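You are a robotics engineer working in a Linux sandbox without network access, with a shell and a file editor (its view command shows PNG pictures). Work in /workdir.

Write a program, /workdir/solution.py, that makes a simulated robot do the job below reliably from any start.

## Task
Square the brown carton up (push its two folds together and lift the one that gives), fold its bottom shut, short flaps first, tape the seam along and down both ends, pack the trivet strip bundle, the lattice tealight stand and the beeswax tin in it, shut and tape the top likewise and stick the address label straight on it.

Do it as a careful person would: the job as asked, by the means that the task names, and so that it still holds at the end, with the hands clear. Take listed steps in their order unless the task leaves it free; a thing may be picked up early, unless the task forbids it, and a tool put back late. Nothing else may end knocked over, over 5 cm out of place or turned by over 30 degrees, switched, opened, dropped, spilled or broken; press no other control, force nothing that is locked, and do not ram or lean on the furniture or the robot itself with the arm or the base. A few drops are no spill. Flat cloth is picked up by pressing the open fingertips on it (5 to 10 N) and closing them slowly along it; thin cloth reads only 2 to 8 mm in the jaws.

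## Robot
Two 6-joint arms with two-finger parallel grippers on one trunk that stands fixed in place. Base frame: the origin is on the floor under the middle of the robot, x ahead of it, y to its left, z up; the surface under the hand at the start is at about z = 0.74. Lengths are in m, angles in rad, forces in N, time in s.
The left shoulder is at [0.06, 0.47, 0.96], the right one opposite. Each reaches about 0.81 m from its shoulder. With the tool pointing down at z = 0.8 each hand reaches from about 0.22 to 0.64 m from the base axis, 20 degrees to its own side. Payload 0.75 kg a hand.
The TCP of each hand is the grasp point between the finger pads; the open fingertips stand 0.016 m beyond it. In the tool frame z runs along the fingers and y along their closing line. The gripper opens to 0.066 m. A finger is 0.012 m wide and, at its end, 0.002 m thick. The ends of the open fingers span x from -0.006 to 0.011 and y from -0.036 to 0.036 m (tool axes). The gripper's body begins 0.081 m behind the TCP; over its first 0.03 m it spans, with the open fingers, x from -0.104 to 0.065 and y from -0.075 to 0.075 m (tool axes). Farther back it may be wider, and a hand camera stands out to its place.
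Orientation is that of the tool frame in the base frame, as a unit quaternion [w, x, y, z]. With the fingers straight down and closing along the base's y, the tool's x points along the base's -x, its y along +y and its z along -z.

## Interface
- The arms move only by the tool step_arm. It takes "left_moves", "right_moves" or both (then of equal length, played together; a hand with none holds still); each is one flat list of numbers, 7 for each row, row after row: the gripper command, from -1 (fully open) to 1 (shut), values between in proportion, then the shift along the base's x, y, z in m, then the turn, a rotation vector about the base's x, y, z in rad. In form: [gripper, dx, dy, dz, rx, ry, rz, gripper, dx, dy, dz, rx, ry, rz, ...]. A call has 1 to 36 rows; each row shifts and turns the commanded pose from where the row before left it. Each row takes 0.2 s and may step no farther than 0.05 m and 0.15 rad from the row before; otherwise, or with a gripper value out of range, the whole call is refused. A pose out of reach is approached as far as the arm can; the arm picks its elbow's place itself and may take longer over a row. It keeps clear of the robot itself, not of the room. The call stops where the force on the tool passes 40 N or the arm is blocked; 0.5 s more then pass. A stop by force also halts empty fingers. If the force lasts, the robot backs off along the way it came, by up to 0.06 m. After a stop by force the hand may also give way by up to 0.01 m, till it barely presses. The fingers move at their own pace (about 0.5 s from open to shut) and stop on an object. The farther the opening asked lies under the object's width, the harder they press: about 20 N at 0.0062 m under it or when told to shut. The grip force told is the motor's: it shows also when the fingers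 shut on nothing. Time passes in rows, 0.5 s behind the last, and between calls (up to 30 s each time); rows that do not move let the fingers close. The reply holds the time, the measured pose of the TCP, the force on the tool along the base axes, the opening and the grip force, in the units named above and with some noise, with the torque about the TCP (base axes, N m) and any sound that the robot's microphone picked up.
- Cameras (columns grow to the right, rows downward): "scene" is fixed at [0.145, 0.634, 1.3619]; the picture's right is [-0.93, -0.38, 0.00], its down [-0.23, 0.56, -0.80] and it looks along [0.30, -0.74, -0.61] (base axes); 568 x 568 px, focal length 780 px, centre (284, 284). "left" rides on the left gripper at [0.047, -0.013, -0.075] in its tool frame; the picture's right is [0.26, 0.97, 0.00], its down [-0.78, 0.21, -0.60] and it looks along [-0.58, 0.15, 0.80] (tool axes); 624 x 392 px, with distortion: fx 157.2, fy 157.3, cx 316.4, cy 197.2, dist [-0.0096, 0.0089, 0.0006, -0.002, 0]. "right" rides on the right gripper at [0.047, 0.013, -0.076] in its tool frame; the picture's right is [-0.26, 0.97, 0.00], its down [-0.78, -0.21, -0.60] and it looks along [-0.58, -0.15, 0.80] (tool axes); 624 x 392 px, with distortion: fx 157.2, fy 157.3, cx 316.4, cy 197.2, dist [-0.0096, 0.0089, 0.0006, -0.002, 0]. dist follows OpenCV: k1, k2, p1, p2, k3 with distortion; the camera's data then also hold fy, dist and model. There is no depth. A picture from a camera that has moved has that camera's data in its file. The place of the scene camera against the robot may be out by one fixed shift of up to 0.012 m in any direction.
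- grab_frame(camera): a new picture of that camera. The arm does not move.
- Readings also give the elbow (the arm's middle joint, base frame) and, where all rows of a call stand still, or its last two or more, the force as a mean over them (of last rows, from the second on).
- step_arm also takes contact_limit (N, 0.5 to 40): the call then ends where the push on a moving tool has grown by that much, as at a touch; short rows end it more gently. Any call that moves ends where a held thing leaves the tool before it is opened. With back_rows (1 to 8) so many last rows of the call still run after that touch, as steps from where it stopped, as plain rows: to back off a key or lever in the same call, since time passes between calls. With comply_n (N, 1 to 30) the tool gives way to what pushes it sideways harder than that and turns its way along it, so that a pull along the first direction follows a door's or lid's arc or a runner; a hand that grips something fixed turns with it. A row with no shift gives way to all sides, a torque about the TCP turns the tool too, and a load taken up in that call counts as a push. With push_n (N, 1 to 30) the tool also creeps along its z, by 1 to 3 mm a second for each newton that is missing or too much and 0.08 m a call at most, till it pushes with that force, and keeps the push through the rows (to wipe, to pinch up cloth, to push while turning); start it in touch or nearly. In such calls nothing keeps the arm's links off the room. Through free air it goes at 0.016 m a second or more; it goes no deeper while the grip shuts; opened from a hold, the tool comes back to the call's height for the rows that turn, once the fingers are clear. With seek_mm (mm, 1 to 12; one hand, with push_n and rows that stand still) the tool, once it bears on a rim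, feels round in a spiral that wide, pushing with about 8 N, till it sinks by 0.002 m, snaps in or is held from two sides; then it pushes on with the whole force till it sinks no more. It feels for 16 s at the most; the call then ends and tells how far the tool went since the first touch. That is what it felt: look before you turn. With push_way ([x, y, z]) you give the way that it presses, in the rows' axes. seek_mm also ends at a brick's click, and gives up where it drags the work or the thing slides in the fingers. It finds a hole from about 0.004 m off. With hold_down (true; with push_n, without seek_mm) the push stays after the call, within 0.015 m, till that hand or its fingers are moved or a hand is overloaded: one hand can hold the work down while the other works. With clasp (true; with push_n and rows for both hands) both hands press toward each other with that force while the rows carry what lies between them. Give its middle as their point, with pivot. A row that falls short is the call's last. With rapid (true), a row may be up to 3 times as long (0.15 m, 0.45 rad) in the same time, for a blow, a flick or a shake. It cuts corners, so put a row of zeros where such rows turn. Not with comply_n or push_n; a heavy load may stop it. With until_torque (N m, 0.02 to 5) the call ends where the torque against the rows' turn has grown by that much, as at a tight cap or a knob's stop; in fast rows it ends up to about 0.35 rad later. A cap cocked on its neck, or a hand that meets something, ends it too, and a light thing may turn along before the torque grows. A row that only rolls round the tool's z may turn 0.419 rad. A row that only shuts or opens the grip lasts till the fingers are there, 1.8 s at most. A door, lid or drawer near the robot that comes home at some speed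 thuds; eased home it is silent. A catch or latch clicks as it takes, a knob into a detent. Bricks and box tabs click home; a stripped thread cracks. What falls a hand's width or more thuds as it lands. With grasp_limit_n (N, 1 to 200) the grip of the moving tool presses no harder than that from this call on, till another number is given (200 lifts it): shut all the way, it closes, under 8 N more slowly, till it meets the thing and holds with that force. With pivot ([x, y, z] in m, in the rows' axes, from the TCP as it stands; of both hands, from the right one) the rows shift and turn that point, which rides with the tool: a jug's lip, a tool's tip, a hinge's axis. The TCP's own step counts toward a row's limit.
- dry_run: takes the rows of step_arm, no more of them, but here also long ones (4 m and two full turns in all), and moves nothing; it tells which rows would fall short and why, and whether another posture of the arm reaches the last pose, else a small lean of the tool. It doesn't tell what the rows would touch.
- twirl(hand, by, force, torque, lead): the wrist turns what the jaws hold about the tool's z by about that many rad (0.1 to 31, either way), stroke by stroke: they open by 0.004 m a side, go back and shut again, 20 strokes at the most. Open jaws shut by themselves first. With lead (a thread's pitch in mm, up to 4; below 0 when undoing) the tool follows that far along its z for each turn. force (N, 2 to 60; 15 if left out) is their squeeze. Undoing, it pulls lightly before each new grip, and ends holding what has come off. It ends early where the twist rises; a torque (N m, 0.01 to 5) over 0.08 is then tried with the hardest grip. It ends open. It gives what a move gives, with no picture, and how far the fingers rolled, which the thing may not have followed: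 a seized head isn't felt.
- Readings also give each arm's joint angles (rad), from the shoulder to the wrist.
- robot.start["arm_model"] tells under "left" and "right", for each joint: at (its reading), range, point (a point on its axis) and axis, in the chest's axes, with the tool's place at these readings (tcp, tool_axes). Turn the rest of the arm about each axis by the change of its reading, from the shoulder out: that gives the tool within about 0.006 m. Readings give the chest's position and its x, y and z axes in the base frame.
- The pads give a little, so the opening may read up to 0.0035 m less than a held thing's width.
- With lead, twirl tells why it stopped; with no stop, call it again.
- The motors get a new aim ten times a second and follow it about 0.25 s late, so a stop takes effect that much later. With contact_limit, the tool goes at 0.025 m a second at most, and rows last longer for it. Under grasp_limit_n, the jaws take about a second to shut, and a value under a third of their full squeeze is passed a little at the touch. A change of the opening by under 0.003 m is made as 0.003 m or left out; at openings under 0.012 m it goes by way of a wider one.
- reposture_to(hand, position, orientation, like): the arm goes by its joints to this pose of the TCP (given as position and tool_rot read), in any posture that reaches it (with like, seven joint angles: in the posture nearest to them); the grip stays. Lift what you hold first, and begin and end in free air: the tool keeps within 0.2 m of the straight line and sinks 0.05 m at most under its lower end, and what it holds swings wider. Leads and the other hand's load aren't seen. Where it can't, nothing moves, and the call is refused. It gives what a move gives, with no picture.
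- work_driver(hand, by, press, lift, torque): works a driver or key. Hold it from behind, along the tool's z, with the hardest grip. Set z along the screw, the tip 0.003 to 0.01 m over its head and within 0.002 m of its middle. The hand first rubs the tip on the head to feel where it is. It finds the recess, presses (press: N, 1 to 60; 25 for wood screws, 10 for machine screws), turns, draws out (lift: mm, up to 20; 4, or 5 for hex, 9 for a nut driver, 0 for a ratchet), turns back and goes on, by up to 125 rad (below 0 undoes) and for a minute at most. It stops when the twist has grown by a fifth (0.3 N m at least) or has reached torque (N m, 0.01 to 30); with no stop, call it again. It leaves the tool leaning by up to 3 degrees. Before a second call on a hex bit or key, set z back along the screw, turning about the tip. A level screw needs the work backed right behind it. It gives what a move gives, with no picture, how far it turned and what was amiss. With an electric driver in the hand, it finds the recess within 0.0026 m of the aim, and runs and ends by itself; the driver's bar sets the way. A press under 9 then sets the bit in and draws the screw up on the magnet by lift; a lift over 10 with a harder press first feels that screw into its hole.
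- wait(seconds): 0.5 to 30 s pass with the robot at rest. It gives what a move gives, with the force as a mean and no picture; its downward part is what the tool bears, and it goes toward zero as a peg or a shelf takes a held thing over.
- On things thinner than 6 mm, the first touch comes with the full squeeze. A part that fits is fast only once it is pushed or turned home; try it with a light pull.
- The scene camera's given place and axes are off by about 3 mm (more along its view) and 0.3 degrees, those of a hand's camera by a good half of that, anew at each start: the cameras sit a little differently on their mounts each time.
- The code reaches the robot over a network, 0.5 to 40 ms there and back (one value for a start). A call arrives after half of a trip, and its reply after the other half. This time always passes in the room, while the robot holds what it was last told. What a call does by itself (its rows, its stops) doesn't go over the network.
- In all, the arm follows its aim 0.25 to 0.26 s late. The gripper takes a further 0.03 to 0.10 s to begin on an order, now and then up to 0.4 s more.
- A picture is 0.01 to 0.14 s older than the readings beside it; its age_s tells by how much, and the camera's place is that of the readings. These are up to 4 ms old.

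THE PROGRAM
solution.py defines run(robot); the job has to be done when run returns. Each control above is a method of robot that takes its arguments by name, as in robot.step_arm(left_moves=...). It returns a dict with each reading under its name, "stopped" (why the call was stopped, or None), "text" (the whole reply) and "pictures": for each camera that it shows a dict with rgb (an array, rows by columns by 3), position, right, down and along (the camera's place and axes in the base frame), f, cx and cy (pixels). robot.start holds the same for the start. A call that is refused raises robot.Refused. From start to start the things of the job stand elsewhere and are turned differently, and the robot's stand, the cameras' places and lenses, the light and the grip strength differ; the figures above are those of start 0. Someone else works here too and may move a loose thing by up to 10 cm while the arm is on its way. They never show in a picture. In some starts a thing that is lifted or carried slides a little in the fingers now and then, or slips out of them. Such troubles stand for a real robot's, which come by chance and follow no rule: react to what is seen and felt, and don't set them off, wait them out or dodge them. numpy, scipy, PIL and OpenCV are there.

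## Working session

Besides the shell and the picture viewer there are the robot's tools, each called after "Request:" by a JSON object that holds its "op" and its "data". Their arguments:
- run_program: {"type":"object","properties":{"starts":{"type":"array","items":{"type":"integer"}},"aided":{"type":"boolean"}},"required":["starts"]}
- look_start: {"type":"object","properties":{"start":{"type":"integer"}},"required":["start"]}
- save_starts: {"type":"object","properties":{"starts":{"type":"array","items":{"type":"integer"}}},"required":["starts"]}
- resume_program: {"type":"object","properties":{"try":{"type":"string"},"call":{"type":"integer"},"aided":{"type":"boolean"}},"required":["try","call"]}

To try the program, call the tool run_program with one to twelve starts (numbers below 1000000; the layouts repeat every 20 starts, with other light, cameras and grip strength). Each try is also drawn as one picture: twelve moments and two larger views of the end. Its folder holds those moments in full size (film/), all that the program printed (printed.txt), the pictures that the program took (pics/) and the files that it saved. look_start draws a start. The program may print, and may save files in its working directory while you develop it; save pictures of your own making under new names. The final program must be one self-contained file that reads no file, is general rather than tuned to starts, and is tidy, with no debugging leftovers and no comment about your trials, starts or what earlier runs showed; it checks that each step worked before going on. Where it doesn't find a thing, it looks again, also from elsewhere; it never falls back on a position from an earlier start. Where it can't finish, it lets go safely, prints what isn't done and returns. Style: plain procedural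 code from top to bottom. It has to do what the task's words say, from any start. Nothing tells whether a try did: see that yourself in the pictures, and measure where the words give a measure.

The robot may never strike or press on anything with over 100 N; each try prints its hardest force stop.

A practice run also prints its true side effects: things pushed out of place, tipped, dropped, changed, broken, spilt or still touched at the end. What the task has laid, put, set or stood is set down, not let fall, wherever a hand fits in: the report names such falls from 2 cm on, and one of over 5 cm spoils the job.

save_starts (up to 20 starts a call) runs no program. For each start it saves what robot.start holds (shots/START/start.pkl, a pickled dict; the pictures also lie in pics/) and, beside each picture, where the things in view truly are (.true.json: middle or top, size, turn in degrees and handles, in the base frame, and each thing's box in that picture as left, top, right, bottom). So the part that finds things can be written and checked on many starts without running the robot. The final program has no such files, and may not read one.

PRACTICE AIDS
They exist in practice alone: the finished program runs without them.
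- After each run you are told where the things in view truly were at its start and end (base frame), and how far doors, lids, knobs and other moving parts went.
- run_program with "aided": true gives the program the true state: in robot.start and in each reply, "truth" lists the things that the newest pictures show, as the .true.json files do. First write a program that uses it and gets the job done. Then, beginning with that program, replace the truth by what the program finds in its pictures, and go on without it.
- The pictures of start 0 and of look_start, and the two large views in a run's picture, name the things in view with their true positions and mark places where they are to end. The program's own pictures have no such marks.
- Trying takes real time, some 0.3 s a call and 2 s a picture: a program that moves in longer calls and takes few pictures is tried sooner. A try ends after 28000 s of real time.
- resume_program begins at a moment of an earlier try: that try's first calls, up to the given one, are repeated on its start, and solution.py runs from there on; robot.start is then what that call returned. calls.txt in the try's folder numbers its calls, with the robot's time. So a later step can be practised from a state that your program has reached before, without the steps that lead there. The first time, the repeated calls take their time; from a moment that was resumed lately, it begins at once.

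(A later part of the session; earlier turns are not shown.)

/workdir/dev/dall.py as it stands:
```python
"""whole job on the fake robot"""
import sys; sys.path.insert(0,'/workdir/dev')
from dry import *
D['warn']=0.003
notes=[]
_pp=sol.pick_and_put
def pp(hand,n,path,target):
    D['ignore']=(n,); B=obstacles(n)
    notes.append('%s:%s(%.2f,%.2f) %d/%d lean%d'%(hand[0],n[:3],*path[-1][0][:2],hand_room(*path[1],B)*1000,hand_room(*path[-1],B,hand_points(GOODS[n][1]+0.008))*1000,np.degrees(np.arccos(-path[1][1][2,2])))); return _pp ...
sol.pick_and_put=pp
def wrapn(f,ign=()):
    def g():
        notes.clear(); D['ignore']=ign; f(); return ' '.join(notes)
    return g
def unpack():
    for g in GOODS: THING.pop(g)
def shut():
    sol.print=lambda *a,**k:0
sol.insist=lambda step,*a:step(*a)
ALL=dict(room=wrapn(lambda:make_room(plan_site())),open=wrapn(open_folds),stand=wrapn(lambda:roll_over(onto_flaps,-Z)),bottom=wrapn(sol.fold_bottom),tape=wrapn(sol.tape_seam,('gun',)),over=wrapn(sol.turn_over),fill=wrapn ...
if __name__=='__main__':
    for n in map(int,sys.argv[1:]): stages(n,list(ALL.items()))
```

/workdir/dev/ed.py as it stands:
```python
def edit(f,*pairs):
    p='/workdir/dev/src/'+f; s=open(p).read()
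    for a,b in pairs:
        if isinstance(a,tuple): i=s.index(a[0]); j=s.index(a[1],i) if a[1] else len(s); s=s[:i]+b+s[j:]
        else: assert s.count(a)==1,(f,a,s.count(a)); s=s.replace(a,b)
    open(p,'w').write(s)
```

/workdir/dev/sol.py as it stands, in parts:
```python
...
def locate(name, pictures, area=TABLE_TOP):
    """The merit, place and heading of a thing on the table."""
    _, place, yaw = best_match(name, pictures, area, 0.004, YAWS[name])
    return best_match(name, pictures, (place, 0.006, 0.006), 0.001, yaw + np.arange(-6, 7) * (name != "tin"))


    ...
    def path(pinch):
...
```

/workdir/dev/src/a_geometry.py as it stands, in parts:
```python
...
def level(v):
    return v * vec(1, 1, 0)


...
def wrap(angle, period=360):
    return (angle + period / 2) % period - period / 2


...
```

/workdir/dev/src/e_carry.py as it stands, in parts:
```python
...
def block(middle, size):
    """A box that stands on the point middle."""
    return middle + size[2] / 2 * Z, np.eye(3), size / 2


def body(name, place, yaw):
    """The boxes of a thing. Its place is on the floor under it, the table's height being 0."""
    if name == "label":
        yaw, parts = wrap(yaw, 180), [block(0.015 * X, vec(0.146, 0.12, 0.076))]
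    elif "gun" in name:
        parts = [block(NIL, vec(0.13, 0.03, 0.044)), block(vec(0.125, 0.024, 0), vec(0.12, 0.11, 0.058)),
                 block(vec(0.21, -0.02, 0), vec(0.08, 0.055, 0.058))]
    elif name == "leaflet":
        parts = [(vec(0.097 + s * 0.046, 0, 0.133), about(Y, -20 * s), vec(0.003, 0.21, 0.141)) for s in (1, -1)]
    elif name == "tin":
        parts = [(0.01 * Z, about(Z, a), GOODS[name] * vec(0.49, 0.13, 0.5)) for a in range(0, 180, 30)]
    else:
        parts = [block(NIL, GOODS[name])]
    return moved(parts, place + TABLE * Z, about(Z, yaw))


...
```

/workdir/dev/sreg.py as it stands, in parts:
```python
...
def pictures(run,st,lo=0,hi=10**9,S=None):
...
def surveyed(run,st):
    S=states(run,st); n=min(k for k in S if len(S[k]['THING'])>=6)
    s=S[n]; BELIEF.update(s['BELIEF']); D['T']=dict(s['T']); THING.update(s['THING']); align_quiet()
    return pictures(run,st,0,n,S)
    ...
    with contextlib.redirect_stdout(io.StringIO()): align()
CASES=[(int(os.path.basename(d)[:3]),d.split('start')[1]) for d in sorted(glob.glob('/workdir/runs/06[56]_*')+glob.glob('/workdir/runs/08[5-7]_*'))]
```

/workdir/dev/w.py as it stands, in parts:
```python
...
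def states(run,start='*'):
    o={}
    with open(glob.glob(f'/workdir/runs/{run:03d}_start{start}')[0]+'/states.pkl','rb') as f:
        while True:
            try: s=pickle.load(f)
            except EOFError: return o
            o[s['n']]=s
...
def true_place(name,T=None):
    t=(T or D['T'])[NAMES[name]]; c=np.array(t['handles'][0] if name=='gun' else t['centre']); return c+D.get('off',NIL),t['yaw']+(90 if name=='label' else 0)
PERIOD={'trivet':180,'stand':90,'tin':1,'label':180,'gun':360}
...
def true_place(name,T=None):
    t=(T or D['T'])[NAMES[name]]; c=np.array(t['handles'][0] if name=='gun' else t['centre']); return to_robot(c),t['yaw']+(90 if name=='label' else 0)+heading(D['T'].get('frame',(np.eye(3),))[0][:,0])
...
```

View /tmp/m.png

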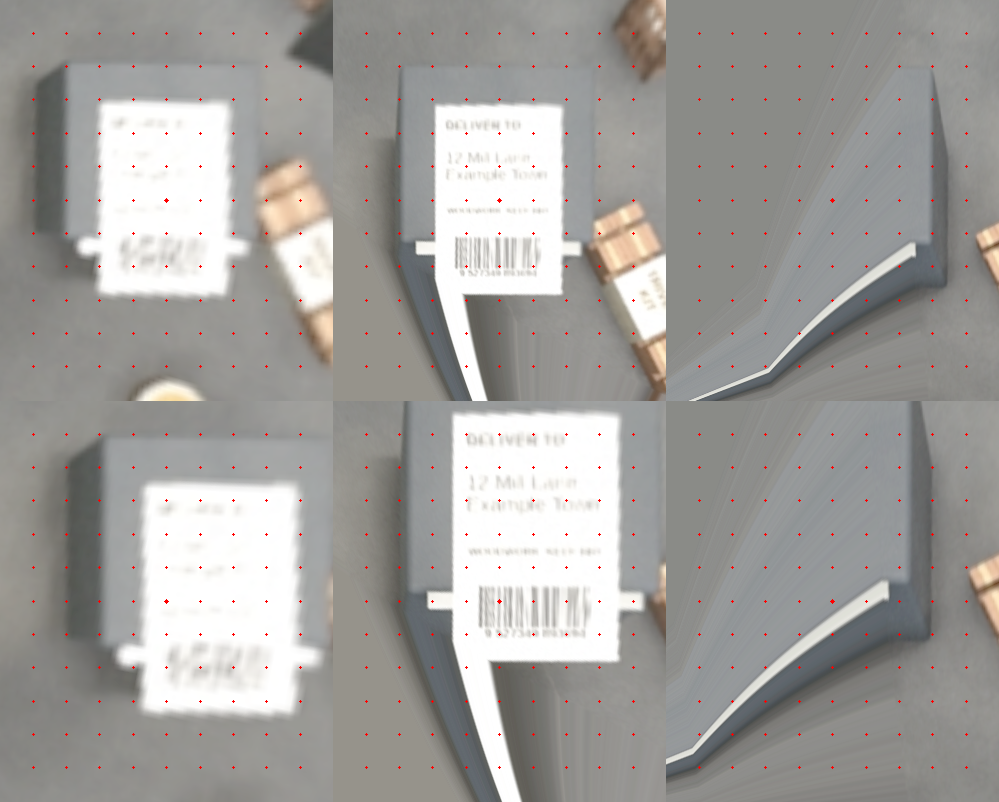

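```bash
cd /workdir; cat > /tmp/e.py <<'E'
import sys; sys.path.insert(0,'/workdir/dev')
from ed import edit
edit('e_carry.py',("""        yaw, parts = wrap(yaw, 180), [block(0.015 * X, vec(0.146, 0.12, 0.076))]
""","""        yaw = wrap(yaw, 180)
        parts = [block(0.026 * X, vec(0.116, 0.12, 0.076)), block(0.071 * Z, vec(0.116, 0.078, 0.005))]
"""))
E
python3 /tmp/e.py; dev/build; sed -i "s/glob.glob('\/workdir\/runs\/06\[56\]_\*')+//" dev/sreg.py; cat > /tmp/t.py <<'E'
import sys; sys.path.insert(0,'/workdir/dev')
from sreg import *
def one(c):
    P=surveyed(*c); o='%s %s'%c
    for name in ('trivet','stand','tin','label','gun'):
        m,p,y=locate(name,P); q,yy=true_place(name)
        o+=' %s %.2f e%.0f y%.0f'%(name[:3],m,1000*np.linalg.norm((p-q)[:2]),wrap(y-yy,PERIOD[name]))
    o+=' up %.2f'%locate('upturned gun',P)[0]
    return o
if __name__=='__main__':
    with Pool(2) as p:
        for o in p.imap(one,CASES): print(o)
E
OMP_NUM_THREADS=1 python3 /tmp/t.py; python3 dev/dall.py 7 | tr '|' '\n' | cut -c1-150
```

```text
85 41 tri 0.74 e2 y-1 sta 0.44 e1 y0 tin 0.71 e0 y0 lab 0.82 e1 y0 gun 0.69 e1 y0 up 0.50
85 42 tri 0.75 e1 y-0 sta 0.45 e0 y-1 tin 0.67 e1 y-0 lab 0.79 e1 y-0 gun 0.73 e3 y1 up 0.38
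85 46 tri 0.78 e1 y-1 sta 0.44 e1 y0 tin 0.61 e1 y0 lab 0.83 e2 y-1 gun 0.75 e1 y1 up 0.43
85 47 tri 0.76 e1 y-0 sta 0.33 e2 y-0 tin 0.66 e1 y-0 lab 0.85 e2 y-0 gun 0.81 e3 y1 up 0.44
85 50 tri 0.75 e1 y-1 sta 0.45 e1 y-1 tin 0.75 e1 y0 lab 0.78 e1 y0 gun 0.73 e1 y2 up 0.42
85 53 tri 0.80 e1 y-1 sta 0.43 e1 y0 tin 0.73 e0 y0 lab 0.84 e1 y-1 gun 0.77 e2 y1 up 0.44
86 25 tri 0.80 e2 y-0 sta 0.46 e1 y-2 tin 0.71 e1 y-0 lab 0.79 e0 y-0 gun 0.78 e1 y1 up 0.43
86 32 tri 0.74 e1 y-1 sta 0.42 e1 y-1 tin 0.63 e1 y0 lab 0.87 e1 y0 gun 0.76 e2 y1 up 0.42
86 41 tri 0.74 e2 y-1 sta 0.44 e1 y0 tin 0.71 e0 y0 lab 0.83 e1 y0 gun 0.69 e0 y0 up 0.49
86 46 tri 0.78 e0 y-1 sta 0.44 e1 y0 tin 0.62 e1 y0 lab 0.83 e2 y-1 gun 0.75 e1 y1 up 0.42
86 47 tri 0.76 e1 y-0 sta 0.31 e2 y-0 tin 0.67 e1 y-0 lab 0.84 e1 y-0 gun 0.81 e3 y1 up 0.45
86 50 tri 0.76 e1 y-1 sta 0.45 e0 y0 tin 0.74 e1 y0 lab 0.79 e1 y0 gun 0.73 e1 y2 up 0.43
87 25 tri 0.81 e2 y-0 sta 0.46 e1 y-2 tin 0.71 e1 y-0 lab 0.79 e1 y-0 gun 0.78 e2 y2 up 0.43
87 32 tri 0.74 e1 y-1 sta 0.41 e1 y-1 tin 0.64 e0 y0 lab 0.87 e1 y-1 gun 0.76 e2 y1 up 0.44
87 43 tri 0.80 e2 y-1 sta 0.44 e1 y0 tin 0.70 e2 y0 lab 0.86 e2 y0 gun 0.76 e2 y2 up 0.41
87 46 tri 0.78 e1 y-1 sta 0.44 e1 y0 tin 0.62 e1 y0 lab 0.83 e2 y-1 gun 0.75 e1 y1 up 0.43
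87 47 tri 0.77 e1 y-0 sta 0.34 e2 y-0 tin 0.66 e0 y-0 lab 0.85 e2 y-0 gun 0.81 e2 y2 up 0.44
87 50 tri 0.75 e1 y-1 sta 0.44 e0 y0 tin 0.75 e1 y0 lab 0.79 e1 y0 gun 0.73 e1 y2 up 0.43
 7 
room room 22l lim -0.00 r 0.59 hh 307 body 40 l:tri(0.32,0.17) 28/22 lean9 r:sta(0.48,0.00) 20/31 lean39 
open room 8l lim 0.09 r 0.59 hh 51 body 86  
stand room -2l lim 0.01 r 0.46 hh 201 body 59 @roll_over:1544  
bottom room 56r lim 0.05 r 0.59 hh 21 body 8  
tape room 56r lim 0.03 r 0.59 hh 129 body 42  
over room 4l lim -0.00 r 0.45 hh 200 body 76  
fill room 10l lim 0.12 r 0.60 hh 20 body 7 l:tri(0.32,0.03) 13/10 lean9 r:tri(0.34,-0.19) 8/7 lean0 r:tin(0.28,-0.13) 31/11 lean19 l:sta(0.26,0.02) 10
top room 3l lim 0.20 r 0.57 hh 44 body -1 @old_shut:2182/turn:2169/turn_carton:1669  
tape2 room 3l lim 0.20 r 0.57 hh 105 body 39 @ape_seam:2192/turn:2169/turn_carton:1669  
label room 21l lim 0.33 r 0.53 hh 25 body 30  (19s)
```

```bash
cd /workdir; cat > /tmp/t.py <<'E'
import sys; sys.path.insert(0,'/workdir/dev')
from sreg import *
surveyed(87,'46'); S=states(87,'46'); P=pictures(87,'46',255,10**9,S); print([(p['n'],p['name']) for p in P])
n=max(S); BELIEF.update(S[n]['BELIEF']); T=S[n]['T']; print(true_place('gun',T),T['red tape gun'])
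for k in (3,6,11):
    Q=P[3:3+k]
    for name in ('gun','upturned gun'):
        t=time.time(); m,p,y=locate(name,Q,(level(THING['gun'][0]),0.16,0.16) if k<6 else TABLE_TOP); print(k,name,round(m,2),p,y,'%.1fs'%(time.time()-t))
E
python3 /tmp/t.py; cat dev/greg.py | head -30
```

```text
[(259, 'left'), (260, 'right'), (264, 'right'), (266, 'right'), (269, 'right'), (272, 'right'), (275, 'right'), (278, 'right'), (281, 'right'), (285, 'left'), (288, 'left'), (291, 'left'), (294, 'left'), (297, 'left'), (309, 'left'), (310, 'right'), (314, 'right'), (316, 'right'), (319, 'right'), (322, 'right'), (325, 'right'), (328, 'right'), (331, 'right'), (335, 'left'), (338, 'left'), (341, 'left'), (344, 'left'), (347, 'left'), (359, 'left'), (360, 'right'), (364, 'right'), (366, 'right'), (369, 'right'), (372, 'right'), (375, 'right'), (378, 'right'), (381, 'right'), (385, 'left'), (388, 'left'), (391, 'left'), (394, 'left'), (397, 'left')]
(array([ 0.3681, -0.5084,  0.761 ]), np.float64(108.50724498787268)) {'name': 'red tape gun', 'centre': [0.342, -0.417, 0.767], 'size': [0.307, 0.125, 0.058], 'yaw': 108.0, 'tilt': 176, 'foot_top_z': [0.727, 0.808], 'handles': [[0.354, -0.511, 0.761]]}
3 gun 0.25 [ 0.366 -0.514  0.   ] -73 1.8s
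3 upturned gun 0.63 [ 0.367 -0.509  0.   ] 104 1.8s
6 gun 0.28 [ 0.37  -0.517  0.   ] -75 3.5s
6 upturned gun 0.71 [ 0.368 -0.508  0.   ] 105 3.7s
11 gun 0.28 [ 0.37  -0.516  0.   ] -75 5.2s
11 upturned gun 0.71 [ 0.368 -0.508  0.   ] 105 5.5s
import sys; sys.path.insert(0,'/workdir/dev')
from w import *
import w
from multiprocessing import Pool
def load(pat):
    for f in sorted(sum([glob.glob(f'/workdir/runs/{p}/guns.pkl') for p in pat],[])):
        d=os.path.dirname(f); run,st=os.path.basename(d).split('_start'); S=states(int(run),st)
        with open(f,'rb') as h:
            while True:
                try: g=pickle.load(h)
                except EOFError: break
                if g['tag']=='m' and 'red tape gun' in g['T']: yield run,st,g,S[g['n']]
def one(a):
    run,st,g,s=a; LINK['reading']=s['reading']; BELIEF.update(g['B']); ARM.update(s['ARM']); D['T']={'frame':g['frame']} if g['frame'] else {}
    p=g['pics'][0]; p.update(colours(p['rgb'])); p.setdefault('parts',{h:hand_boxes(opening(h)) for h in HANDS}); p['clear']=unhidden(p)
    sol.take=lambda c:p; GUN['state']=g['before'].copy(); fits=[]; fe=sol.fit_edges
    sol.fit_edges=lambda *a:(fits.append(fe(*a)),fits[-1])[1]
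    try: w._measure(g['first']); ok=1
    except RuntimeError: ok=0
    sol.fit_edges=fe
    h,G,an,tw=true_gun(g['T']); q,Q=in_hand(GUN['state']); e=(q+Q@ROLLER-h-G@ROLLER)*1000; b=max(fits,key=lambda f:f['score'])
    return run,st,g['n'],g['first'],ok,an,e,b['share'],b['score'],len(fits)
if __name__=='__main__':
    first=sys.argv[1]=='first'
    with Pool(4) as P: R=P.map(one,[a for a in load(sys.argv[2:]) if a[2]['first']==first])
    for r in R:
        if first or not r[4] or abs(r[6]).max()>6 or r[7]<0.68: print(*r[:3],'ok' if r[4] else 'FAIL','swing %.0f'%r[5],r[6].round(),'share %.2f score %.0f fits %d'%r[7:])
    E=np.array([r[6] for r in R if r[4]]); print(len(R),'failed',sum(not r[4] for r in R),E.mean(0).round(1),E.std(0).round(1),'share',np.percentile([r[7] for r in R],[0,10,50]).round(2))
```

```bash
cd /workdir; OMP_NUM_THREADS=1 python3 dev/greg.py first '08[4-7]_*' | tail -22; cat solution.py
```

```text
086 50 224 ok swing -6 [-6. -2.  0.] share 0.87 score 118 fits 5
086 50 301 ok swing -7 [-6. -1.  0.] share 0.84 score 125 fits 5
087 25 165 ok swing -9 [ 0.  3. -2.] share 0.89 score 124 fits 5
087 25 241 ok swing -7 [ 2.  4. -1.] share 0.86 score 124 fits 5
087 32 234 ok swing -11 [-3.  3.  1.] share 0.85 score 118 fits 10
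087 32 263 ok swing -10 [-5.  1.  1.] share 0.82 score 108 fits 10
087 32 339 ok swing -10 [-2.  2.  1.] share 0.86 score 118 fits 10
087 32 692 ok swing -12 [-4.  1. -0.] share 0.85 score 115 fits 10
087 32 721 ok swing -11 [-3.  2.  1.] share 0.84 score 107 fits 10
087 32 800 ok swing -11 [-3.  1.  1.] share 0.83 score 114 fits 10
087 32 829 ok swing -12 [-3.  1.  1.] share 0.83 score 112 fits 10
087 32 857 ok swing -10 [-2.  2.  2.] share 0.84 score 117 fits 10
087 43 237 ok swing -4 [-2.  1.  2.] share 0.88 score 138 fits 5
087 43 316 ok swing -5 [-2. -3.  1.] share 0.86 score 138 fits 5
087 43 650 ok swing -5 [-3. -1.  2.] share 0.88 score 141 fits 5
087 43 728 ok swing -4 [-2. -1.  2.] share 0.87 score 137 fits 5
087 46 227 ok swing -6 [-5. -2. -1.] share 0.86 score 138 fits 10
087 47 222 ok swing -2 [-2.  0.  6.] share 0.91 score 139 fits 5
087 47 300 ok swing 6 [-5.  1.  6.] share 0.89 score 150 fits 5
087 50 211 ok swing -7 [-7. -3. -1.] share 0.88 score 121 fits 5
087 50 290 ok swing -5 [-5. -3.  1.] share 0.84 score 127 fits 5
29 failed 0 [-2.3  0.  -0.4] [2.6 2.6 3.7] share [0.82 0.84 0.87]
import sys; sys.path.insert(0,'/workdir/dev')
from w import *
run=guard(sol.run)
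```

Request:
{"op": "run_program", "data": {"starts": [46,47,50,25,35,44], "aided": true}}

```text
start 46: the program ran to its end; ended at 1499 s after 759 calls; force stops 0; side effects: none; picture: runs/089_start46/film.png
truly, at the start (base frame, m): brown carton middle [0.382, -0.193, 0.742], turned -68.0 degrees; trivet strip bundle middle [0.341, 0.129, 0.749], turned 110.0 degrees; brown carton inside top [0.34, -0.209, 0.813], turned -68.0 degrees; lattice tealight stand middle [0.515, -0.025, 0.76], turned 95.0 degrees; beeswax tin middle [0.338, 0.01, 0.75], turned 103.0 degrees; address label middle [0.494, 0.19, 0.815], turned -90.0 degrees; brown carton back wall middle [0.433, -0.323, 0.751], turned to 178.0 degrees (shut 90.0, open 0.0); brown carton back bottom flap middle [0.353, -0.354, 0.751], turned to 0.0 degrees (shut 90.0, open 0.0); brown carton front bottom flap middle [0.301, -0.224, 0.742], turned to 0.0 degrees (shut 90.0, open 0.0); brown carton left wall middle [0.369, -0.16, 0.748], turned to 2.0 degrees (shut 90.0, open 0.0); brown carton left bottom flap middle [0.292, -0.19, 0.748], turned to 0.0 degrees (shut 90.0, open 0.0); brown carton back top flap middle [0.513, -0.291, 0.751], turned to 0.0 degrees (shut 90.0, open 0.0); brown carton front top flap middle [0.462, -0.161, 0.742], turned to 0.0 degrees (shut 90.0, open 0.0); brown carton left top flap middle [0.446, -0.13, 0.748], turned to 0.0 degrees (shut 90.0, open 0.0); label feeder middle [0.52, 0.19, 0.777], turned -90.0 degrees; red tape gun middle [0.476, -0.491, 0.769], turned 13.0 degrees
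truly, at the end (base frame, m): brown carton middle [0.383, -0.175, 0.792], turned -88.0 degrees; address label middle [0.335, -0.176, 0.845], turned -178.0 degrees; red tape gun middle [0.482, -0.493, 0.769], turned 14.0 degrees; brown carton right top flap middle [0.314, -0.249, 0.839], turned to 90.0 degrees (shut 90.0, open 0.0); brown carton right wall middle [0.316, -0.285, 0.792], turned to 89.4 degrees (shut 90.0, open 0.0); brown carton front top flap middle [0.348, -0.176, 0.843], turned to 90.3 degrees (shut 90.0, open 0.0); brown carton back top flap middle [0.276, -0.18, 0.843], turned to 90.3 degrees (shut 90.0, open 0.0); brown carton back wall middle [0.24, -0.181, 0.792], turned to 90.6 degrees (shut 90.0, open 0.0); brown carton left top flap middle [0.309, -0.107, 0.839], turned to 90.0 degrees (shut 90.0, open 0.0)
truly, parts that move: brown carton back wall turns from 90 (shut) to 0 (open) degrees: 178 at the start, 45 to 178 on the way, 90.6 at the end; brown carton back bottom flap turns from 90 (shut) to 0 (open) degrees: 0 at the start, -0.6 to 90.4 on the way, 90 at the end; brown carton front bottom flap turns from 90 (shut) to 0 (open) degrees: 0 at the start, -1 to 90.4 on the way, 90 at the end; brown carton left wall turns from 90 (shut) to 0 (open) degrees: 2 at the start, 2 to 135 on the way, 89.4 at the end; brown carton left bottom flap turns from 90 (shut) to 0 (open) degrees: 0 at the start, 0 to 139.5 on the way, 89.7 at the end; brown carton back top flap turns from 90 (shut) to 0 (open) degrees: 0 at the start, -91.3 to 90.4 on the way, 90.3 at the end; brown carton front top flap turns from 90 (shut) to 0 (open) degrees: 0 at the start, -100.7 to 90.4 on the way, 90.3 at the end; brown carton left top flap turns from 90 (shut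) to 0 (open) degrees: 0 at the start, 0 to 139.8 on the way, 90 at the end

start 47: the program ran to its end; ended at 1118 s after 570 calls; force stops 0; side effects: none; picture: runs/089_start47/film.png
truly, at the start (base frame, m): brown carton middle [0.418, -0.23, 0.742], turned -76.0 degrees; trivet strip bundle middle [0.403, -0.016, 0.749], turned -155.0 degrees; brown carton inside top [0.374, -0.241, 0.813], turned -76.0 degrees; lattice tealight stand middle [0.612, -0.034, 0.76], turned -63.0 degrees; beeswax tin middle [0.298, 0.088, 0.75], turned -9.0 degrees; address label middle [0.449, 0.116, 0.815], turned -91.0 degrees; brown carton back wall middle [0.451, -0.366, 0.751], turned to 178.0 degrees (shut 90.0, open 0.0); brown carton back bottom flap middle [0.367, -0.387, 0.751], turned to 0.0 degrees (shut 90.0, open 0.0); brown carton back top flap middle [0.535, -0.346, 0.751], turned to 0.0 degrees (shut 90.0, open 0.0); label feeder middle [0.475, 0.115, 0.777], turned -91.0 degrees; brown carton front bottom flap middle [0.334, -0.251, 0.742], turned to 0.0 degrees (shut 90.0, open 0.0); brown carton left wall middle [0.409, -0.196, 0.748], turned to 2.0 degrees (shut 90.0, open 0.0); brown carton front top flap middle [0.502, -0.21, 0.742], turned to 0.0 degrees (shut 90.0, open 0.0); brown carton left bottom flap middle [0.329, -0.216, 0.748], turned to 0.0 degrees (shut 90.0, open 0.0); brown carton left top flap middle [0.49, -0.177, 0.748], turned to 0.0 degrees (shut 90.0, open 0.0); red tape gun middle [0.469, -0.632, 0.769], turned 7.0 degrees
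truly, at the end (base frame, m): brown carton middle [0.398, -0.176, 0.792], turned -93.0 degrees; trivet strip bundle middle [0.303, 0.024, 0.749], turned -1.0 degrees; brown carton inside top [0.326, -0.173, 0.748], turned -93.0 degrees; lattice tealight stand middle [0.289, -0.174, 0.764], turned -91.0 degrees; beeswax tin middle [0.357, -0.155, 0.756], turned -40.0 degrees; address label middle [0.449, 0.116, 0.815], turned -91.0 degrees; brown carton right top flap middle [0.321, -0.281, 0.875], turned to 1.2 degrees (shut 90.0, open 0.0); brown carton left top flap middle [0.33, -0.069, 0.875], turned to 1.1 degrees (shut 90.0, open 0.0); brown carton front top flap middle [0.429, -0.178, 0.861], turned to -60.1 degrees (shut 90.0, open 0.0); brown carton right wall middle [0.321, -0.281, 0.792], turned to 88.7 degrees (shut 90.0, open 0.0); brown carton back top flap middle [0.225, -0.172, 0.864], turned to -53.4 degrees (shut 90.0, open 0.0); label feeder middle [0.475, 0.115, 0.777], turned -91.0 degrees; brown carton left wall middle [0.33, -0.068, 0.792], turned to 88.7 degrees (shut 90.0, open 0.0); brown carton right bottom flap middle [0.322, -0.246, 0.746], turned to 89.8 degrees (shut 90.0, open 0.0); brown carton back wall middle [0.254, -0.173, 0.792], turned to 91.3 degrees (shut 90.0, open 0.0); brown carton front bottom flap middle [0.362, -0.175, 0.742], turned to 90.2 degrees (shut 90.0, open 0.0)
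truly, parts that move: brown carton back wall turns from 90 (shut) to 0 (open) degrees: 178 at the start, 45 to 178 on the way, 91.3 at the end; brown carton back bottom flap turns from 90 (shut) to 0 (open) degrees: 0 at the start, -0.8 to 90.4 on the way, 90.2 at the end; brown carton back top flap turns from 90 (shut) to 0 (open) degrees: 0 at the start, -90.6 to 2.2 on the way, -53.4 at the end; brown carton front bottom flap turns from 90 (shut) to 0 (open) degrees: 0 at the start, -1.4 to 90.3 on the way, 90.2 at the end; brown carton left wall turns from 90 (shut) to 0 (open) degrees: 2 at the start, 2 to 135 on the way, 88.7 at the end; brown carton front top flap turns from 90 (shut) to 0 (open) degrees: 0 at the start, -101.4 to 1.7 on the way, -60.1 at the end; brown carton left bottom flap turns from 90 (shut) to 0 (open) degrees: 0 at the start, 0 to 140 on the way, 89.8 at the end; brown carton left top flap turns from 90 (shut) to 0 (open) degrees: 0 at the start, 0 to 1.1 on the way, 1.1 at the end

start 50: the program ran to its end; ended at 151 s after 71 calls; force stops 0; side effects: none; picture: runs/089_start50/film.png
truly, at the start (base frame, m): brown carton middle [0.418, -0.13, 0.742], turned 89.0 degrees; trivet strip bundle middle [0.376, 0.225, 0.749], turned -73.0 degrees; brown carton inside top [0.462, -0.131, 0.813], turned 89.0 degrees; lattice tealight stand middle [0.257, 0.16, 0.76], turned -104.0 degrees; beeswax tin middle [0.263, 0.266, 0.75], turned 165.0 degrees; address label middle [0.49, 0.25, 0.815], turned -90.0 degrees; brown carton front top flap middle [0.331, -0.129, 0.742], turned to 0.0 degrees (shut 90.0, open 0.0); brown carton left top flap middle [0.335, -0.164, 0.748], turned to 0.0 degrees (shut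 90.0, open 0.0); brown carton back top flap middle [0.334, 0.011, 0.751], turned to 0.0 degrees (shut 90.0, open 0.0); brown carton left wall middle [0.417, -0.165, 0.748], turned to 2.0 degrees (shut 90.0, open 0.0); brown carton back wall middle [0.42, 0.01, 0.751], turned to 178.0 degrees (shut 90.0, open 0.0); brown carton left bottom flap middle [0.5, -0.167, 0.748], turned to 0.0 degrees (shut 90.0, open 0.0); brown carton front bottom flap middle [0.504, -0.132, 0.742], turned to 0.0 degrees (shut 90.0, open 0.0); brown carton back bottom flap middle [0.506, 0.008, 0.751], turned to 0.0 degrees (shut 90.0, open 0.0); label feeder middle [0.516, 0.25, 0.777], turned -90.0 degrees; leaflet middle [0.704, -0.12, 0.873], turned -90.0 degrees
truly, at the end (base frame, m): brown carton middle [0.418, -0.13, 0.742], turned 89.0 degrees; trivet strip bundle middle [0.365, 0.242, 0.749], turned 90.0 degrees; brown carton inside top [0.462, -0.131, 0.813], turned 89.0 degrees; lattice tealight stand middle [0.264, 0.208, 0.76], turned 0.0 degrees; address label middle [0.49, 0.25, 0.815], turned -90.0 degrees; red tape gun middle [0.419, -0.456, 0.769], turned 10.0 degrees; label feeder middle [0.516, 0.25, 0.777], turned -90.0 degrees; brown carton right top flap middle [0.338, 0.046, 0.744], turned to -0.0 degrees (shut 90.0, open 0.0); brown carton right wall middle [0.42, 0.045, 0.744], turned to 2.0 degrees (shut 90.0, open 0.0)
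truly, parts that move: brown carton front top flap turns from 90 (shut) to 0 (open) degrees: 0 at the start, 0 to 0 on the way, 0 at the end; brown carton left top flap turns from 90 (shut) to 0 (open) degrees: 0 at the start, 0 to 0 on the way, 0 at the end; brown carton back top flap turns from 90 (shut) to 0 (open) degrees: 0 at the start, 0 to 0 on the way, 0 at the end; brown carton left wall turns from 90 (shut) to 0 (open) degrees: 2 at the start, 2 to 2 on the way, 2 at the end; brown carton back wall turns from 90 (shut) to 0 (open) degrees: 178 at the start, 178 to 178 on the way, 178 at the end; brown carton left bottom flap turns from 90 (shut) to 0 (open) degrees: 0 at the start, 0 to 0 on the way, 0 at the end; brown carton front bottom flap turns from 90 (shut) to 0 (open) degrees: 0 at the start, 0 to 0 on the way, 0 at the end; brown carton back bottom flap turns from 90 (shut) to 0 (open) degrees: 0 at the start, 0 to 0 on the way, 0 at the end

start 25: the program ran to its end; ended at 1021 s after 537 calls; force stops 0; side effects: none; picture: runs/089_start25/film.png
truly, at the start (base frame, m): brown carton middle [0.272, -0.1, 0.742], turned -79.0 degrees; trivet strip bundle middle [0.411, 0.157, 0.749], turned 84.0 degrees; brown carton inside top [0.228, -0.108, 0.813], turned -79.0 degrees; lattice tealight stand middle [0.438, 0.007, 0.76], turned 8.0 degrees; beeswax tin middle [0.339, 0.096, 0.75], turned -4.0 degrees; address label middle [0.526, 0.139, 0.815], turned -73.0 degrees; brown carton back top flap middle [0.382, -0.221, 0.751], turned to 0.0 degrees (shut 90.0, open 0.0); brown carton back wall middle [0.297, -0.237, 0.751], turned to 178.0 degrees (shut 90.0, open 0.0); brown carton right top flap middle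 [0.385, -0.256, 0.744], turned to -0.0 degrees (shut 90.0, open 0.0); brown carton right wall middle [0.304, -0.272, 0.744], turned to 2.0 degrees (shut 90.0, open 0.0); brown carton front top flap middle [0.357, -0.084, 0.742], turned to 0.0 degrees (shut 90.0, open 0.0); brown carton left top flap middle [0.346, -0.05, 0.748], turned to 0.0 degrees (shut 90.0, open 0.0); label feeder middle [0.551, 0.147, 0.777], turned -73.0 degrees; brown carton left wall middle [0.265, -0.065, 0.748], turned to 2.0 degrees (shut 90.0, open 0.0); brown carton back bottom flap middle [0.213, -0.253, 0.751], turned to 0.0 degrees (shut 90.0, open 0.0); brown carton right bottom flap middle [0.223, -0.287, 0.744], turned to -0.0 degrees (shut 90.0, open 0.0)
truly, at the end (base frame, m): brown carton middle [0.386, -0.173, 0.792], turned -93.0 degrees; trivet strip bundle middle [0.297, 0.033, 0.749], turned 179.0 degrees; brown carton inside top [0.314, -0.17, 0.748], turned -93.0 degrees; lattice tealight stand middle [0.351, -0.173, 0.764], turned -93.0 degrees; beeswax tin middle [0.281, -0.167, 0.754], turned 83.0 degrees; address label middle [0.526, 0.139, 0.815], turned -73.0 degrees; brown carton right top flap middle [0.309, -0.278, 0.875], turned to 0.0 degrees (shut 90.0, open 0.0); brown carton left top flap middle [0.319, -0.065, 0.875], turned to 0.0 degrees (shut 90.0, open 0.0); brown carton front top flap middle [0.417, -0.175, 0.861], turned to -59.6 degrees (shut 90.0, open 0.0); brown carton right wall middle [0.309, -0.278, 0.792], turned to 88.7 degrees (shut 90.0, open 0.0); brown carton back top flap middle [0.214, -0.168, 0.865], turned to -52.4 degrees (shut 90.0, open 0.0); brown carton left wall middle [0.319, -0.065, 0.792], turned to 88.7 degrees (shut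 90.0, open 0.0); brown carton right bottom flap middle [0.31, -0.243, 0.746], turned to 89.8 degrees (shut 90.0, open 0.0); red tape gun middle [0.432, -0.542, 0.769], turned 26.0 degrees; brown carton back wall middle [0.242, -0.17, 0.792], turned to 91.3 degrees (shut 90.0, open 0.0); label feeder middle [0.551, 0.147, 0.777], turned -73.0 degrees
truly, parts that move: brown carton back top flap turns from 90 (shut) to 0 (open) degrees: 0 at the start, -89.1 to 2.3 on the way, -52.4 at the end; brown carton back wall turns from 90 (shut) to 0 (open) degrees: 178 at the start, 45 to 178 on the way, 91.3 at the end; brown carton right top flap turns from 90 (shut) to 0 (open) degrees: -0 at the start, -0 to -0 on the way, 0 at the end; brown carton right wall turns from 90 (shut) to 0 (open) degrees: 2 at the start, 2 to 135 on the way, 88.7 at the end; brown carton front top flap turns from 90 (shut) to 0 (open) degrees: 0 at the start, -100.7 to 1.3 on the way, -59.6 at the end; brown carton left top flap turns from 90 (shut) to 0 (open) degrees: 0 at the start, 0 to 0 on the way, 0 at the end; brown carton left wall turns from 90 (shut) to 0 (open) degrees: 2 at the start, 2 to 135 on the way, 88.7 at the end; brown carton back bottom flap turns from 90 (shut) to 0 (open) degrees: 0 at the start, -1.5 to 90.3 on the way, 90.1 at the end

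start 35: the program ran to its end; ended at 683 s after 350 calls; force stops 0; side effects: none; picture: runs/089_start35/film.png
truly, at the start (base frame, m): brown carton middle [0.34, -0.105, 0.742], turned -87.0 degrees; trivet strip bundle middle [0.396, 0.238, 0.749], turned 41.0 degrees; brown carton inside top [0.295, -0.108, 0.813], turned -87.0 degrees; lattice tealight stand middle [0.342, 0.079, 0.76], turned 33.0 degrees; beeswax tin middle [0.599, 0.096, 0.75], turned 4.0 degrees; address label middle [0.54, 0.242, 0.815], turned -106.0 degrees; brown carton left wall middle [0.338, -0.07, 0.748], turned to 2.0 degrees (shut 90.0, open 0.0); brown carton left top flap middle [0.42, -0.066, 0.748], turned to 0.0 degrees (shut 90.0, open 0.0); brown carton left bottom flap middle [0.255, -0.074, 0.748], turned to 0.0 degrees (shut 90.0, open 0.0); brown carton front top flap middle [0.426, -0.101, 0.742], turned to 0.0 degrees (shut 90.0, open 0.0); brown carton front bottom flap middle [0.253, -0.11, 0.742], turned to 0.0 degrees (shut 90.0, open 0.0); brown carton back wall middle [0.347, -0.245, 0.751], turned to 178.0 degrees (shut 90.0, open 0.0); brown carton back top flap middle [0.433, -0.241, 0.751], turned to 0.0 degrees (shut 90.0, open 0.0); brown carton back bottom flap middle [0.261, -0.249, 0.751], turned to 0.0 degrees (shut 90.0, open 0.0); brown carton right wall middle [0.349, -0.28, 0.744], turned to 2.0 degrees (shut 90.0, open 0.0); brown carton right top flap middle [0.431, -0.276, 0.744], turned to -0.0 degrees (shut 90.0, open 0.0)
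truly, at the end (base frame, m): brown carton middle [0.21, 0.069, 0.857], turned -93.0 degrees; trivet strip bundle middle [0.393, 0.244, 0.749], turned 35.0 degrees; brown carton inside top [0.28, 0.065, 0.904], turned -93.0 degrees; lattice tealight stand middle [0.388, 0.17, 0.76], turned -44.0 degrees; beeswax tin middle [0.574, 0.093, 0.75], turned 5.0 degrees; address label middle [0.54, 0.242, 0.815], turned -106.0 degrees; brown carton left bottom flap middle [0.283, 0.133, 0.906], turned to 90.0 degrees (shut 90.0, open 0.0); brown carton back bottom flap middle [0.316, 0.058, 0.911], turned to 90.3 degrees (shut 90.0, open 0.0); brown carton front bottom flap middle [0.244, 0.067, 0.908], turned to 90.3 degrees (shut 90.0, open 0.0); brown carton right bottom flap middle [0.277, -0.009, 0.906], turned to 90.0 degrees (shut 90.0, open 0.0); brown carton left wall middle [0.288, 0.169, 0.859], turned to 87.8 degrees (shut 90.0, open 0.0); brown carton back wall middle [0.353, 0.056, 0.862], turned to 92.2 degrees (shut 90.0, open 0.0); brown carton right wall middle [0.276, -0.045, 0.859], turned to 87.8 degrees (shut 90.0, open 0.0); brown carton back top flap middle [0.355, 0.056, 0.775], turned to 1.0 degrees (shut 90.0, open 0.0); brown carton front top flap middle [0.213, 0.069, 0.771], turned to -0.3 degrees (shut 90.0, open 0.0); brown carton right top flap middle [0.279, -0.045, 0.777], turned to -0.2 degrees (shut 90.0, open 0.0)
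truly, parts that move: brown carton left wall turns from 90 (shut) to 0 (open) degrees: 2 at the start, 2 to 135 on the way, 87.8 at the end; brown carton left top flap turns from 90 (shut) to 0 (open) degrees: 0 at the start, 0 to 1.7 on the way, 1.7 at the end; brown carton left bottom flap turns from 90 (shut) to 0 (open) degrees: 0 at the start, 0 to 140.1 on the way, 90 at the end; brown carton front top flap turns from 90 (shut) to 0 (open) degrees: 0 at the start, -0.3 to 1.8 on the way, -0.3 at the end; brown carton front bottom flap turns from 90 (shut) to 0 (open) degrees: 0 at the start, -0.9 to 90.4 on the way, 90.3 at the end; brown carton back wall turns from 90 (shut) to 0 (open) degrees: 178 at the start, 45 to 178 on the way, 92.2 at the end; brown carton back top flap turns from 90 (shut) to 0 (open) degrees: 0 at the start, -0.2 to 1.2 on the way, 1 at the end; brown carton back bottom flap turns from 90 (shut) to 0 (open) degrees: 0 at the start, 0 to 90.4 on the way, 90.3 at the end

start 44: the program ran to its end; ended at 1105 s after 587 calls; force stops 0; side effects: none; picture: runs/089_start44/film.png
truly, at the start (base frame, m): brown carton middle [0.401, -0.321, 0.742], turned -113.0 degrees; trivet strip bundle middle [0.422, -0.046, 0.749], turned -63.0 degrees; brown carton inside top [0.36, -0.303, 0.813], turned -113.0 degrees; lattice tealight stand middle [0.557, -0.211, 0.76], turned -149.0 degrees; beeswax tin middle [0.335, 0.112, 0.75], turned 38.0 degrees; address label middle [0.606, 0.041, 0.815], turned -67.0 degrees; brown carton back wall middle [0.347, -0.449, 0.751], turned to 178.0 degrees (shut 90.0, open 0.0); brown carton back bottom flap middle [0.267, -0.416, 0.751], turned to 0.0 degrees (shut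 90.0, open 0.0); brown carton left wall middle [0.415, -0.288, 0.748], turned to 2.0 degrees (shut 90.0, open 0.0); brown carton front bottom flap middle [0.322, -0.287, 0.742], turned to 0.0 degrees (shut 90.0, open 0.0); brown carton left bottom flap middle [0.339, -0.256, 0.748], turned to 0.0 degrees (shut 90.0, open 0.0); brown carton right wall middle [0.333, -0.482, 0.744], turned to 2.0 degrees (shut 90.0, open 0.0); brown carton back top flap middle [0.426, -0.483, 0.751], turned to 0.0 degrees (shut 90.0, open 0.0); brown carton right bottom flap middle [0.257, -0.45, 0.744], turned to -0.0 degrees (shut 90.0, open 0.0); brown carton front top flap middle [0.481, -0.354, 0.742], turned to 0.0 degrees (shut 90.0, open 0.0); brown carton left top flap middle [0.491, -0.32, 0.748], turned to 0.0 degrees (shut 90.0, open 0.0)
truly, at the end (base frame, m): brown carton middle [0.393, -0.174, 0.792], turned -92.0 degrees; trivet strip bundle middle [0.278, 0.029, 0.749], turned -90.0 degrees; brown carton inside top [0.321, -0.171, 0.748], turned -92.0 degrees; lattice tealight stand middle [0.355, -0.173, 0.764], turned -91.0 degrees; beeswax tin middle [0.3, -0.166, 0.754], turned 95.0 degrees; address label middle [0.606, 0.041, 0.815], turned -67.0 degrees; brown carton right top flap middle [0.317, -0.28, 0.875], turned to -0.0 degrees (shut 90.0, open 0.0); brown carton left top flap middle [0.325, -0.067, 0.875], turned to 1.5 degrees (shut 90.0, open 0.0); brown carton front top flap middle [0.424, -0.176, 0.86], turned to -61.6 degrees (shut 90.0, open 0.0); brown carton right wall middle [0.316, -0.28, 0.792], turned to 88.5 degrees (shut 90.0, open 0.0); brown carton back top flap middle [0.221, -0.17, 0.864], turned to -53.1 degrees (shut 90.0, open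 0.0); brown carton left wall middle [0.325, -0.066, 0.792], turned to 88.5 degrees (shut 90.0, open 0.0); brown carton right bottom flap middle [0.317, -0.244, 0.746], turned to 89.8 degrees (shut 90.0, open 0.0); brown carton back wall middle [0.249, -0.172, 0.792], turned to 91.5 degrees (shut 90.0, open 0.0); brown carton front bottom flap middle [0.357, -0.173, 0.742], turned to 90.2 degrees (shut 90.0, open 0.0); brown carton back bottom flap middle [0.285, -0.173, 0.742], turned to 90.2 degrees (shut 90.0, open 0.0)
truly, parts that move: brown carton back wall turns from 90 (shut) to 0 (open) degrees: 178 at the start, 45 to 178 on the way, 91.5 at the end; brown carton back bottom flap turns from 90 (shut) to 0 (open) degrees: 0 at the start, -1.3 to 90.4 on the way, 90.2 at the end; brown carton left wall turns from 90 (shut) to 0 (open) degrees: 2 at the start, 2 to 135 on the way, 88.5 at the end; brown carton front bottom flap turns from 90 (shut) to 0 (open) degrees: 0 at the start, -1.2 to 90.4 on the way, 90.2 at the end; brown carton left bottom flap turns from 90 (shut) to 0 (open) degrees: 0 at the start, 0 to 139.8 on the way, 89.8 at the end; brown carton right wall turns from 90 (shut) to 0 (open) degrees: 2 at the start, 2 to 135 on the way, 88.5 at the end; brown carton back top flap turns from 90 (shut) to 0 (open) degrees: 0 at the start, -90.2 to 3.5 on the way, -53.1 at the end; brown carton right bottom flap turns from 90 (shut) to 0 (open) degrees: -0 at the start, -0 to 140.3 on the way, 89.8 at the end
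```

```bash
cd /workdir; dev/s
```

```text
089_start25 45 marks; last: carry:trivet -> False call 529 t 1012.5
    turn_carton n=153 (0.333 -0.167 0.863) yaw -180 c 92 f 1 -0 -1 0 -1 94 -1 91 | err -1 2 2 a 0.2 c -0 f5=84 f7=84
    approach n=157 (0.332 -0.169 0.863) yaw -180 c 92 f 1 -0 -0 0 -1 93 -1 91 | err -2 -0 2 a 0.2 c 0 f5=84 f7=84
     STOP 351 step_arm None ["left hand out of reach, approached as far as the arm can: row 3 (row 3: the arm would meet the robot's body; short by 0.004 m and 0.0 rad)"]
    Trying again, as a move was cut short (no room).
     RETRY at call 351 [('roll_over', 1542), ('go', 333), ('play', 323), ('follow', 297), ('send', 266)]
    Trying again, as the trivet cannot be brought into the carton.
     RETRY at call 493 [('pack', 2010)]
    Trying again, as the trivet cannot be brought into the carton.
     RETRY at call 505 [('pack', 2010)]
    Trying again, as the trivet cannot be brought into the carton.
     RETRY at call 517 [('pack', 2010)]
    Stopped, as the trivet cannot be brought into the carton. Not done: pack the goods, fold the top shut, tape the top, stick the label on.
     RETRY at call 529 [('fill', 2205), ('insist', 2164), ('pack', 2010)]
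089_start35 15 marks; last: turn_carton call 300 t 596.5
     STOP 209 step_arm stopped in row 6 (right hand): the held thing left the tool; the commanded pose is now the measured one []
    Trying again, as a move was cut short (stopped in row 6 (right hand): the held thing left the tool; the commanded pose is now the measured one).
     RETRY at call 209 [('tape_half', 1888), ('take_gun', 1782), ('play', 323), ('follow', 297), ('send', 266)]
     heard 331 snap, thud
     STOP 331 step_arm stopped in row 1 (right hand): the held thing left the tool; the commanded pose is now the measured one []
    Trying again, as a move was cut short (stopped in row 1 (right hand): the held thing left the tool; the commanded pose is now the measured one).
     RETRY at call 331 [('tape_half', 1893), ('tape_down', 1860), ('go', 333), ('play', 323), ('follow', 297), ('send', 266)]
    look_from_above n=342 (0.322 -0.171 0.861) yaw -85 c 88 f 1 0 0 1 90 90 90 90 | err 35 -231 2 a 9.1 c 0
    Stopped, as the carton is not to be seen where it should be. Not done: tape the bottom, turn the carton over, pack the goods, fold the top shut, tape the top, stick the label on.
     RETRY at call 342 [('tape_seam', 2193), ('insist', 2159), ('look_from_above', 1034), ('look', 1024)]
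089_start44 46 marks; last: carry:trivet -> False call 579 t 1096.8
    roll_over n=403 (0.317 -0.176 0.793) yaw -87 c 89 f -1 -2 1 0 90 90 90 90 | err -4 -6 1 a 4.1 c 0
    Trying again, as the trivet cannot be brought into the carton.
     RETRY at call 542 [('pack', 2010)]
    Trying again, as the trivet cannot be brought into the carton.
     RETRY at call 555 [('pack', 2010)]
    Trying again, as the trivet cannot be brought into the carton.
     RETRY at call 567 [('pack', 2010)]
    Stopped, as the trivet cannot be brought into the carton. Not done: pack the goods, fold the top shut, tape the top, stick the label on.
     RETRY at call 579 [('fill', 2205), ('insist', 2164), ('pack', 2010)]
089_start46 38 marks; last: stick_label call 751 t 1487.2
089_start47 46 marks; last: carry:trivet -> False call 562 t 1109.0
    turn_carton n=199 (0.329 -0.167 0.861) yaw 180 c 91 f 1 0 0 0 -1 94 0 92 | err 3 -1 -0 a 0.5 c -1 f5=85 f7=84
    approach n=203 (0.329 -0.167 0.861) yaw 180 c 92 f 2 0 1 0 -1 93 0 92 | err 2 -1 -0 a 0.7 c -0 f5=85 f7=84
    Trying again, as the trivet cannot be brought into the carton.
     RETRY at call 525 [('pack', 2010)]
    Trying again, as the trivet cannot be brought into the carton.
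     RETRY at call 538 [('pack', 2010)]
    Trying again, as the trivet cannot be brought into the carton.
     RETRY at call 550 [('pack', 2010)]
    Stopped, as the trivet cannot be brought into the carton. Not done: pack the goods, fold the top shut, tape the top, stick the label on.
     RETRY at call 562 [('fill', 2205), ('insist', 2164), ('pack', 2010)]
089_start50 2 marks; last: carry:stand -> True call 46 t 111.8
    Stopped, as the left hand cannot reach [0.36 0.25 0.96]. Not done: square the carton up, fold the bottom shut, tape the bottom, turn the carton over, pack the goods, fold the top shut, tape the top, stick the label on.
     RETRY at call 64 [('square_up', 2173), ('make_room', 1310), ('bring', 1285), ('carry', 1209), ('go', 333), ('play', 321)]
```

```bash
cd /workdir; for s in 25 44 47; do echo == $s; dev/f 89 $s | sed -n '/MARK splay/,$p' | grep -v "look_from\|RETRY" | head -16; done; echo == 46;  dev/f 89 46 | sed -n '/MARK splay/,$p' | grep "put\|MARK" | head -12
```

```text
== 25
MARK splay call 404 t 803.3
MARK carry:trivet -> False call 405 t 808.8
MARK carry:trivet -> False call 405 t 808.8
 put left trivet from [0.425 0.169 0.763] to [0.302 0.033 0.763] ok
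MARK carry:trivet -> True call 421 t 835.5
MARK carry:trivet -> False call 421 t 835.5
MARK carry:trivet -> False call 421 t 835.5
MARK carry:tin -> False call 421 t 835.5
 put left tin from [0.343 0.102 0.762] to [0.3 0.096 0.762] ok
MARK carry:tin -> True call 436 t 865.2
 put right tin from [0.3 0.094 0.763] to [0.283 -0.167 0.775] ok
MARK carry:tin -> True call 456 t 901.5
MARK carry:trivet -> False call 456 t 901.5
MARK carry:trivet -> False call 456 t 901.5
MARK carry:trivet -> False call 456 t 901.5
MARK carry:stand -> False call 456 t 901.5
== 44
MARK splay call 436 t 856.4
MARK carry:trivet -> False call 437 t 862.0
MARK carry:trivet -> False call 437 t 862.0
MARK carry:trivet -> False call 437 t 862.0
MARK carry:tin -> False call 437 t 862.0
 put left tin from [0.337 0.113 0.762] to [0.28 0.036 0.762] ok
MARK carry:tin -> True call 456 t 899.3
 put right tin from [0.275 0.038 0.762] to [0.306 -0.169 0.78 ] ok
MARK carry:tin -> True call 480 t 938.4
MARK carry:trivet -> False call 480 t 938.4
MARK carry:trivet -> False call 480 t 938.4
MARK carry:trivet -> False call 480 t 938.4
MARK carry:stand -> False call 480 t 938.4
 put left stand from [0.511 0.094 0.779] to [0.28 0.036 0.779] ok
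MARK carry:stand -> True call 499 t 972.4
 put right stand from [0.271 0.034 0.779] to [0.359 -0.171 0.791] ok
== 47
MARK splay call 433 t 881.6
MARK carry:trivet -> False call 434 t 887.2
MARK carry:trivet -> False call 434 t 887.2
 put left trivet from [0.321 0.168 0.763] to [0.36 0.028 0.763] ok
MARK carry:trivet -> True call 451 t 918.4
MARK carry:trivet -> False call 451 t 918.4
MARK carry:trivet -> False call 451 t 918.4
 put right tin from [0.293 0.092 0.763] to [0.359 -0.155 0.778] ok
MARK carry:tin -> True call 473 t 960.7
MARK carry:trivet -> False call 473 t 960.7
MARK carry:trivet -> False call 473 t 960.7
 put left trivet from [0.359 0.026 0.763] to [0.302 0.026 0.763] ok
MARK carry:trivet -> True call 489 t 988.0
MARK carry:trivet -> False call 489 t 988.0
MARK carry:trivet -> False call 489 t 988.0
MARK carry:stand -> False call 489 t 988.0
== 46
MARK splay call 409 t 828.5
MARK carry:trivet -> False call 410 t 834.1
 put left trivet from [0.352 0.129 0.763] to [0.28 0.025 0.763] ok
MARK carry:trivet -> True call 426 t 866.8
 put right trivet from [0.279 0.023 0.763] to [0.346 -0.19 0.778] ok
MARK carry:trivet -> True call 447 t 901.2
 put right tin from [0.419 0.042 0.763] to [0.286 -0.132 0.781] ok
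MARK carry:tin -> True call 464 t 932.5
MARK carry:stand -> False call 464 t 932.5
 put left stand from [0.528 0.005 0.78 ] to [0.28 0.02 0.78] ok
MARK carry:stand -> True call 483 t 963.8
 put right stand from [0.279 0.021 0.779] to [0.29 -0.199 0.797] ok
```

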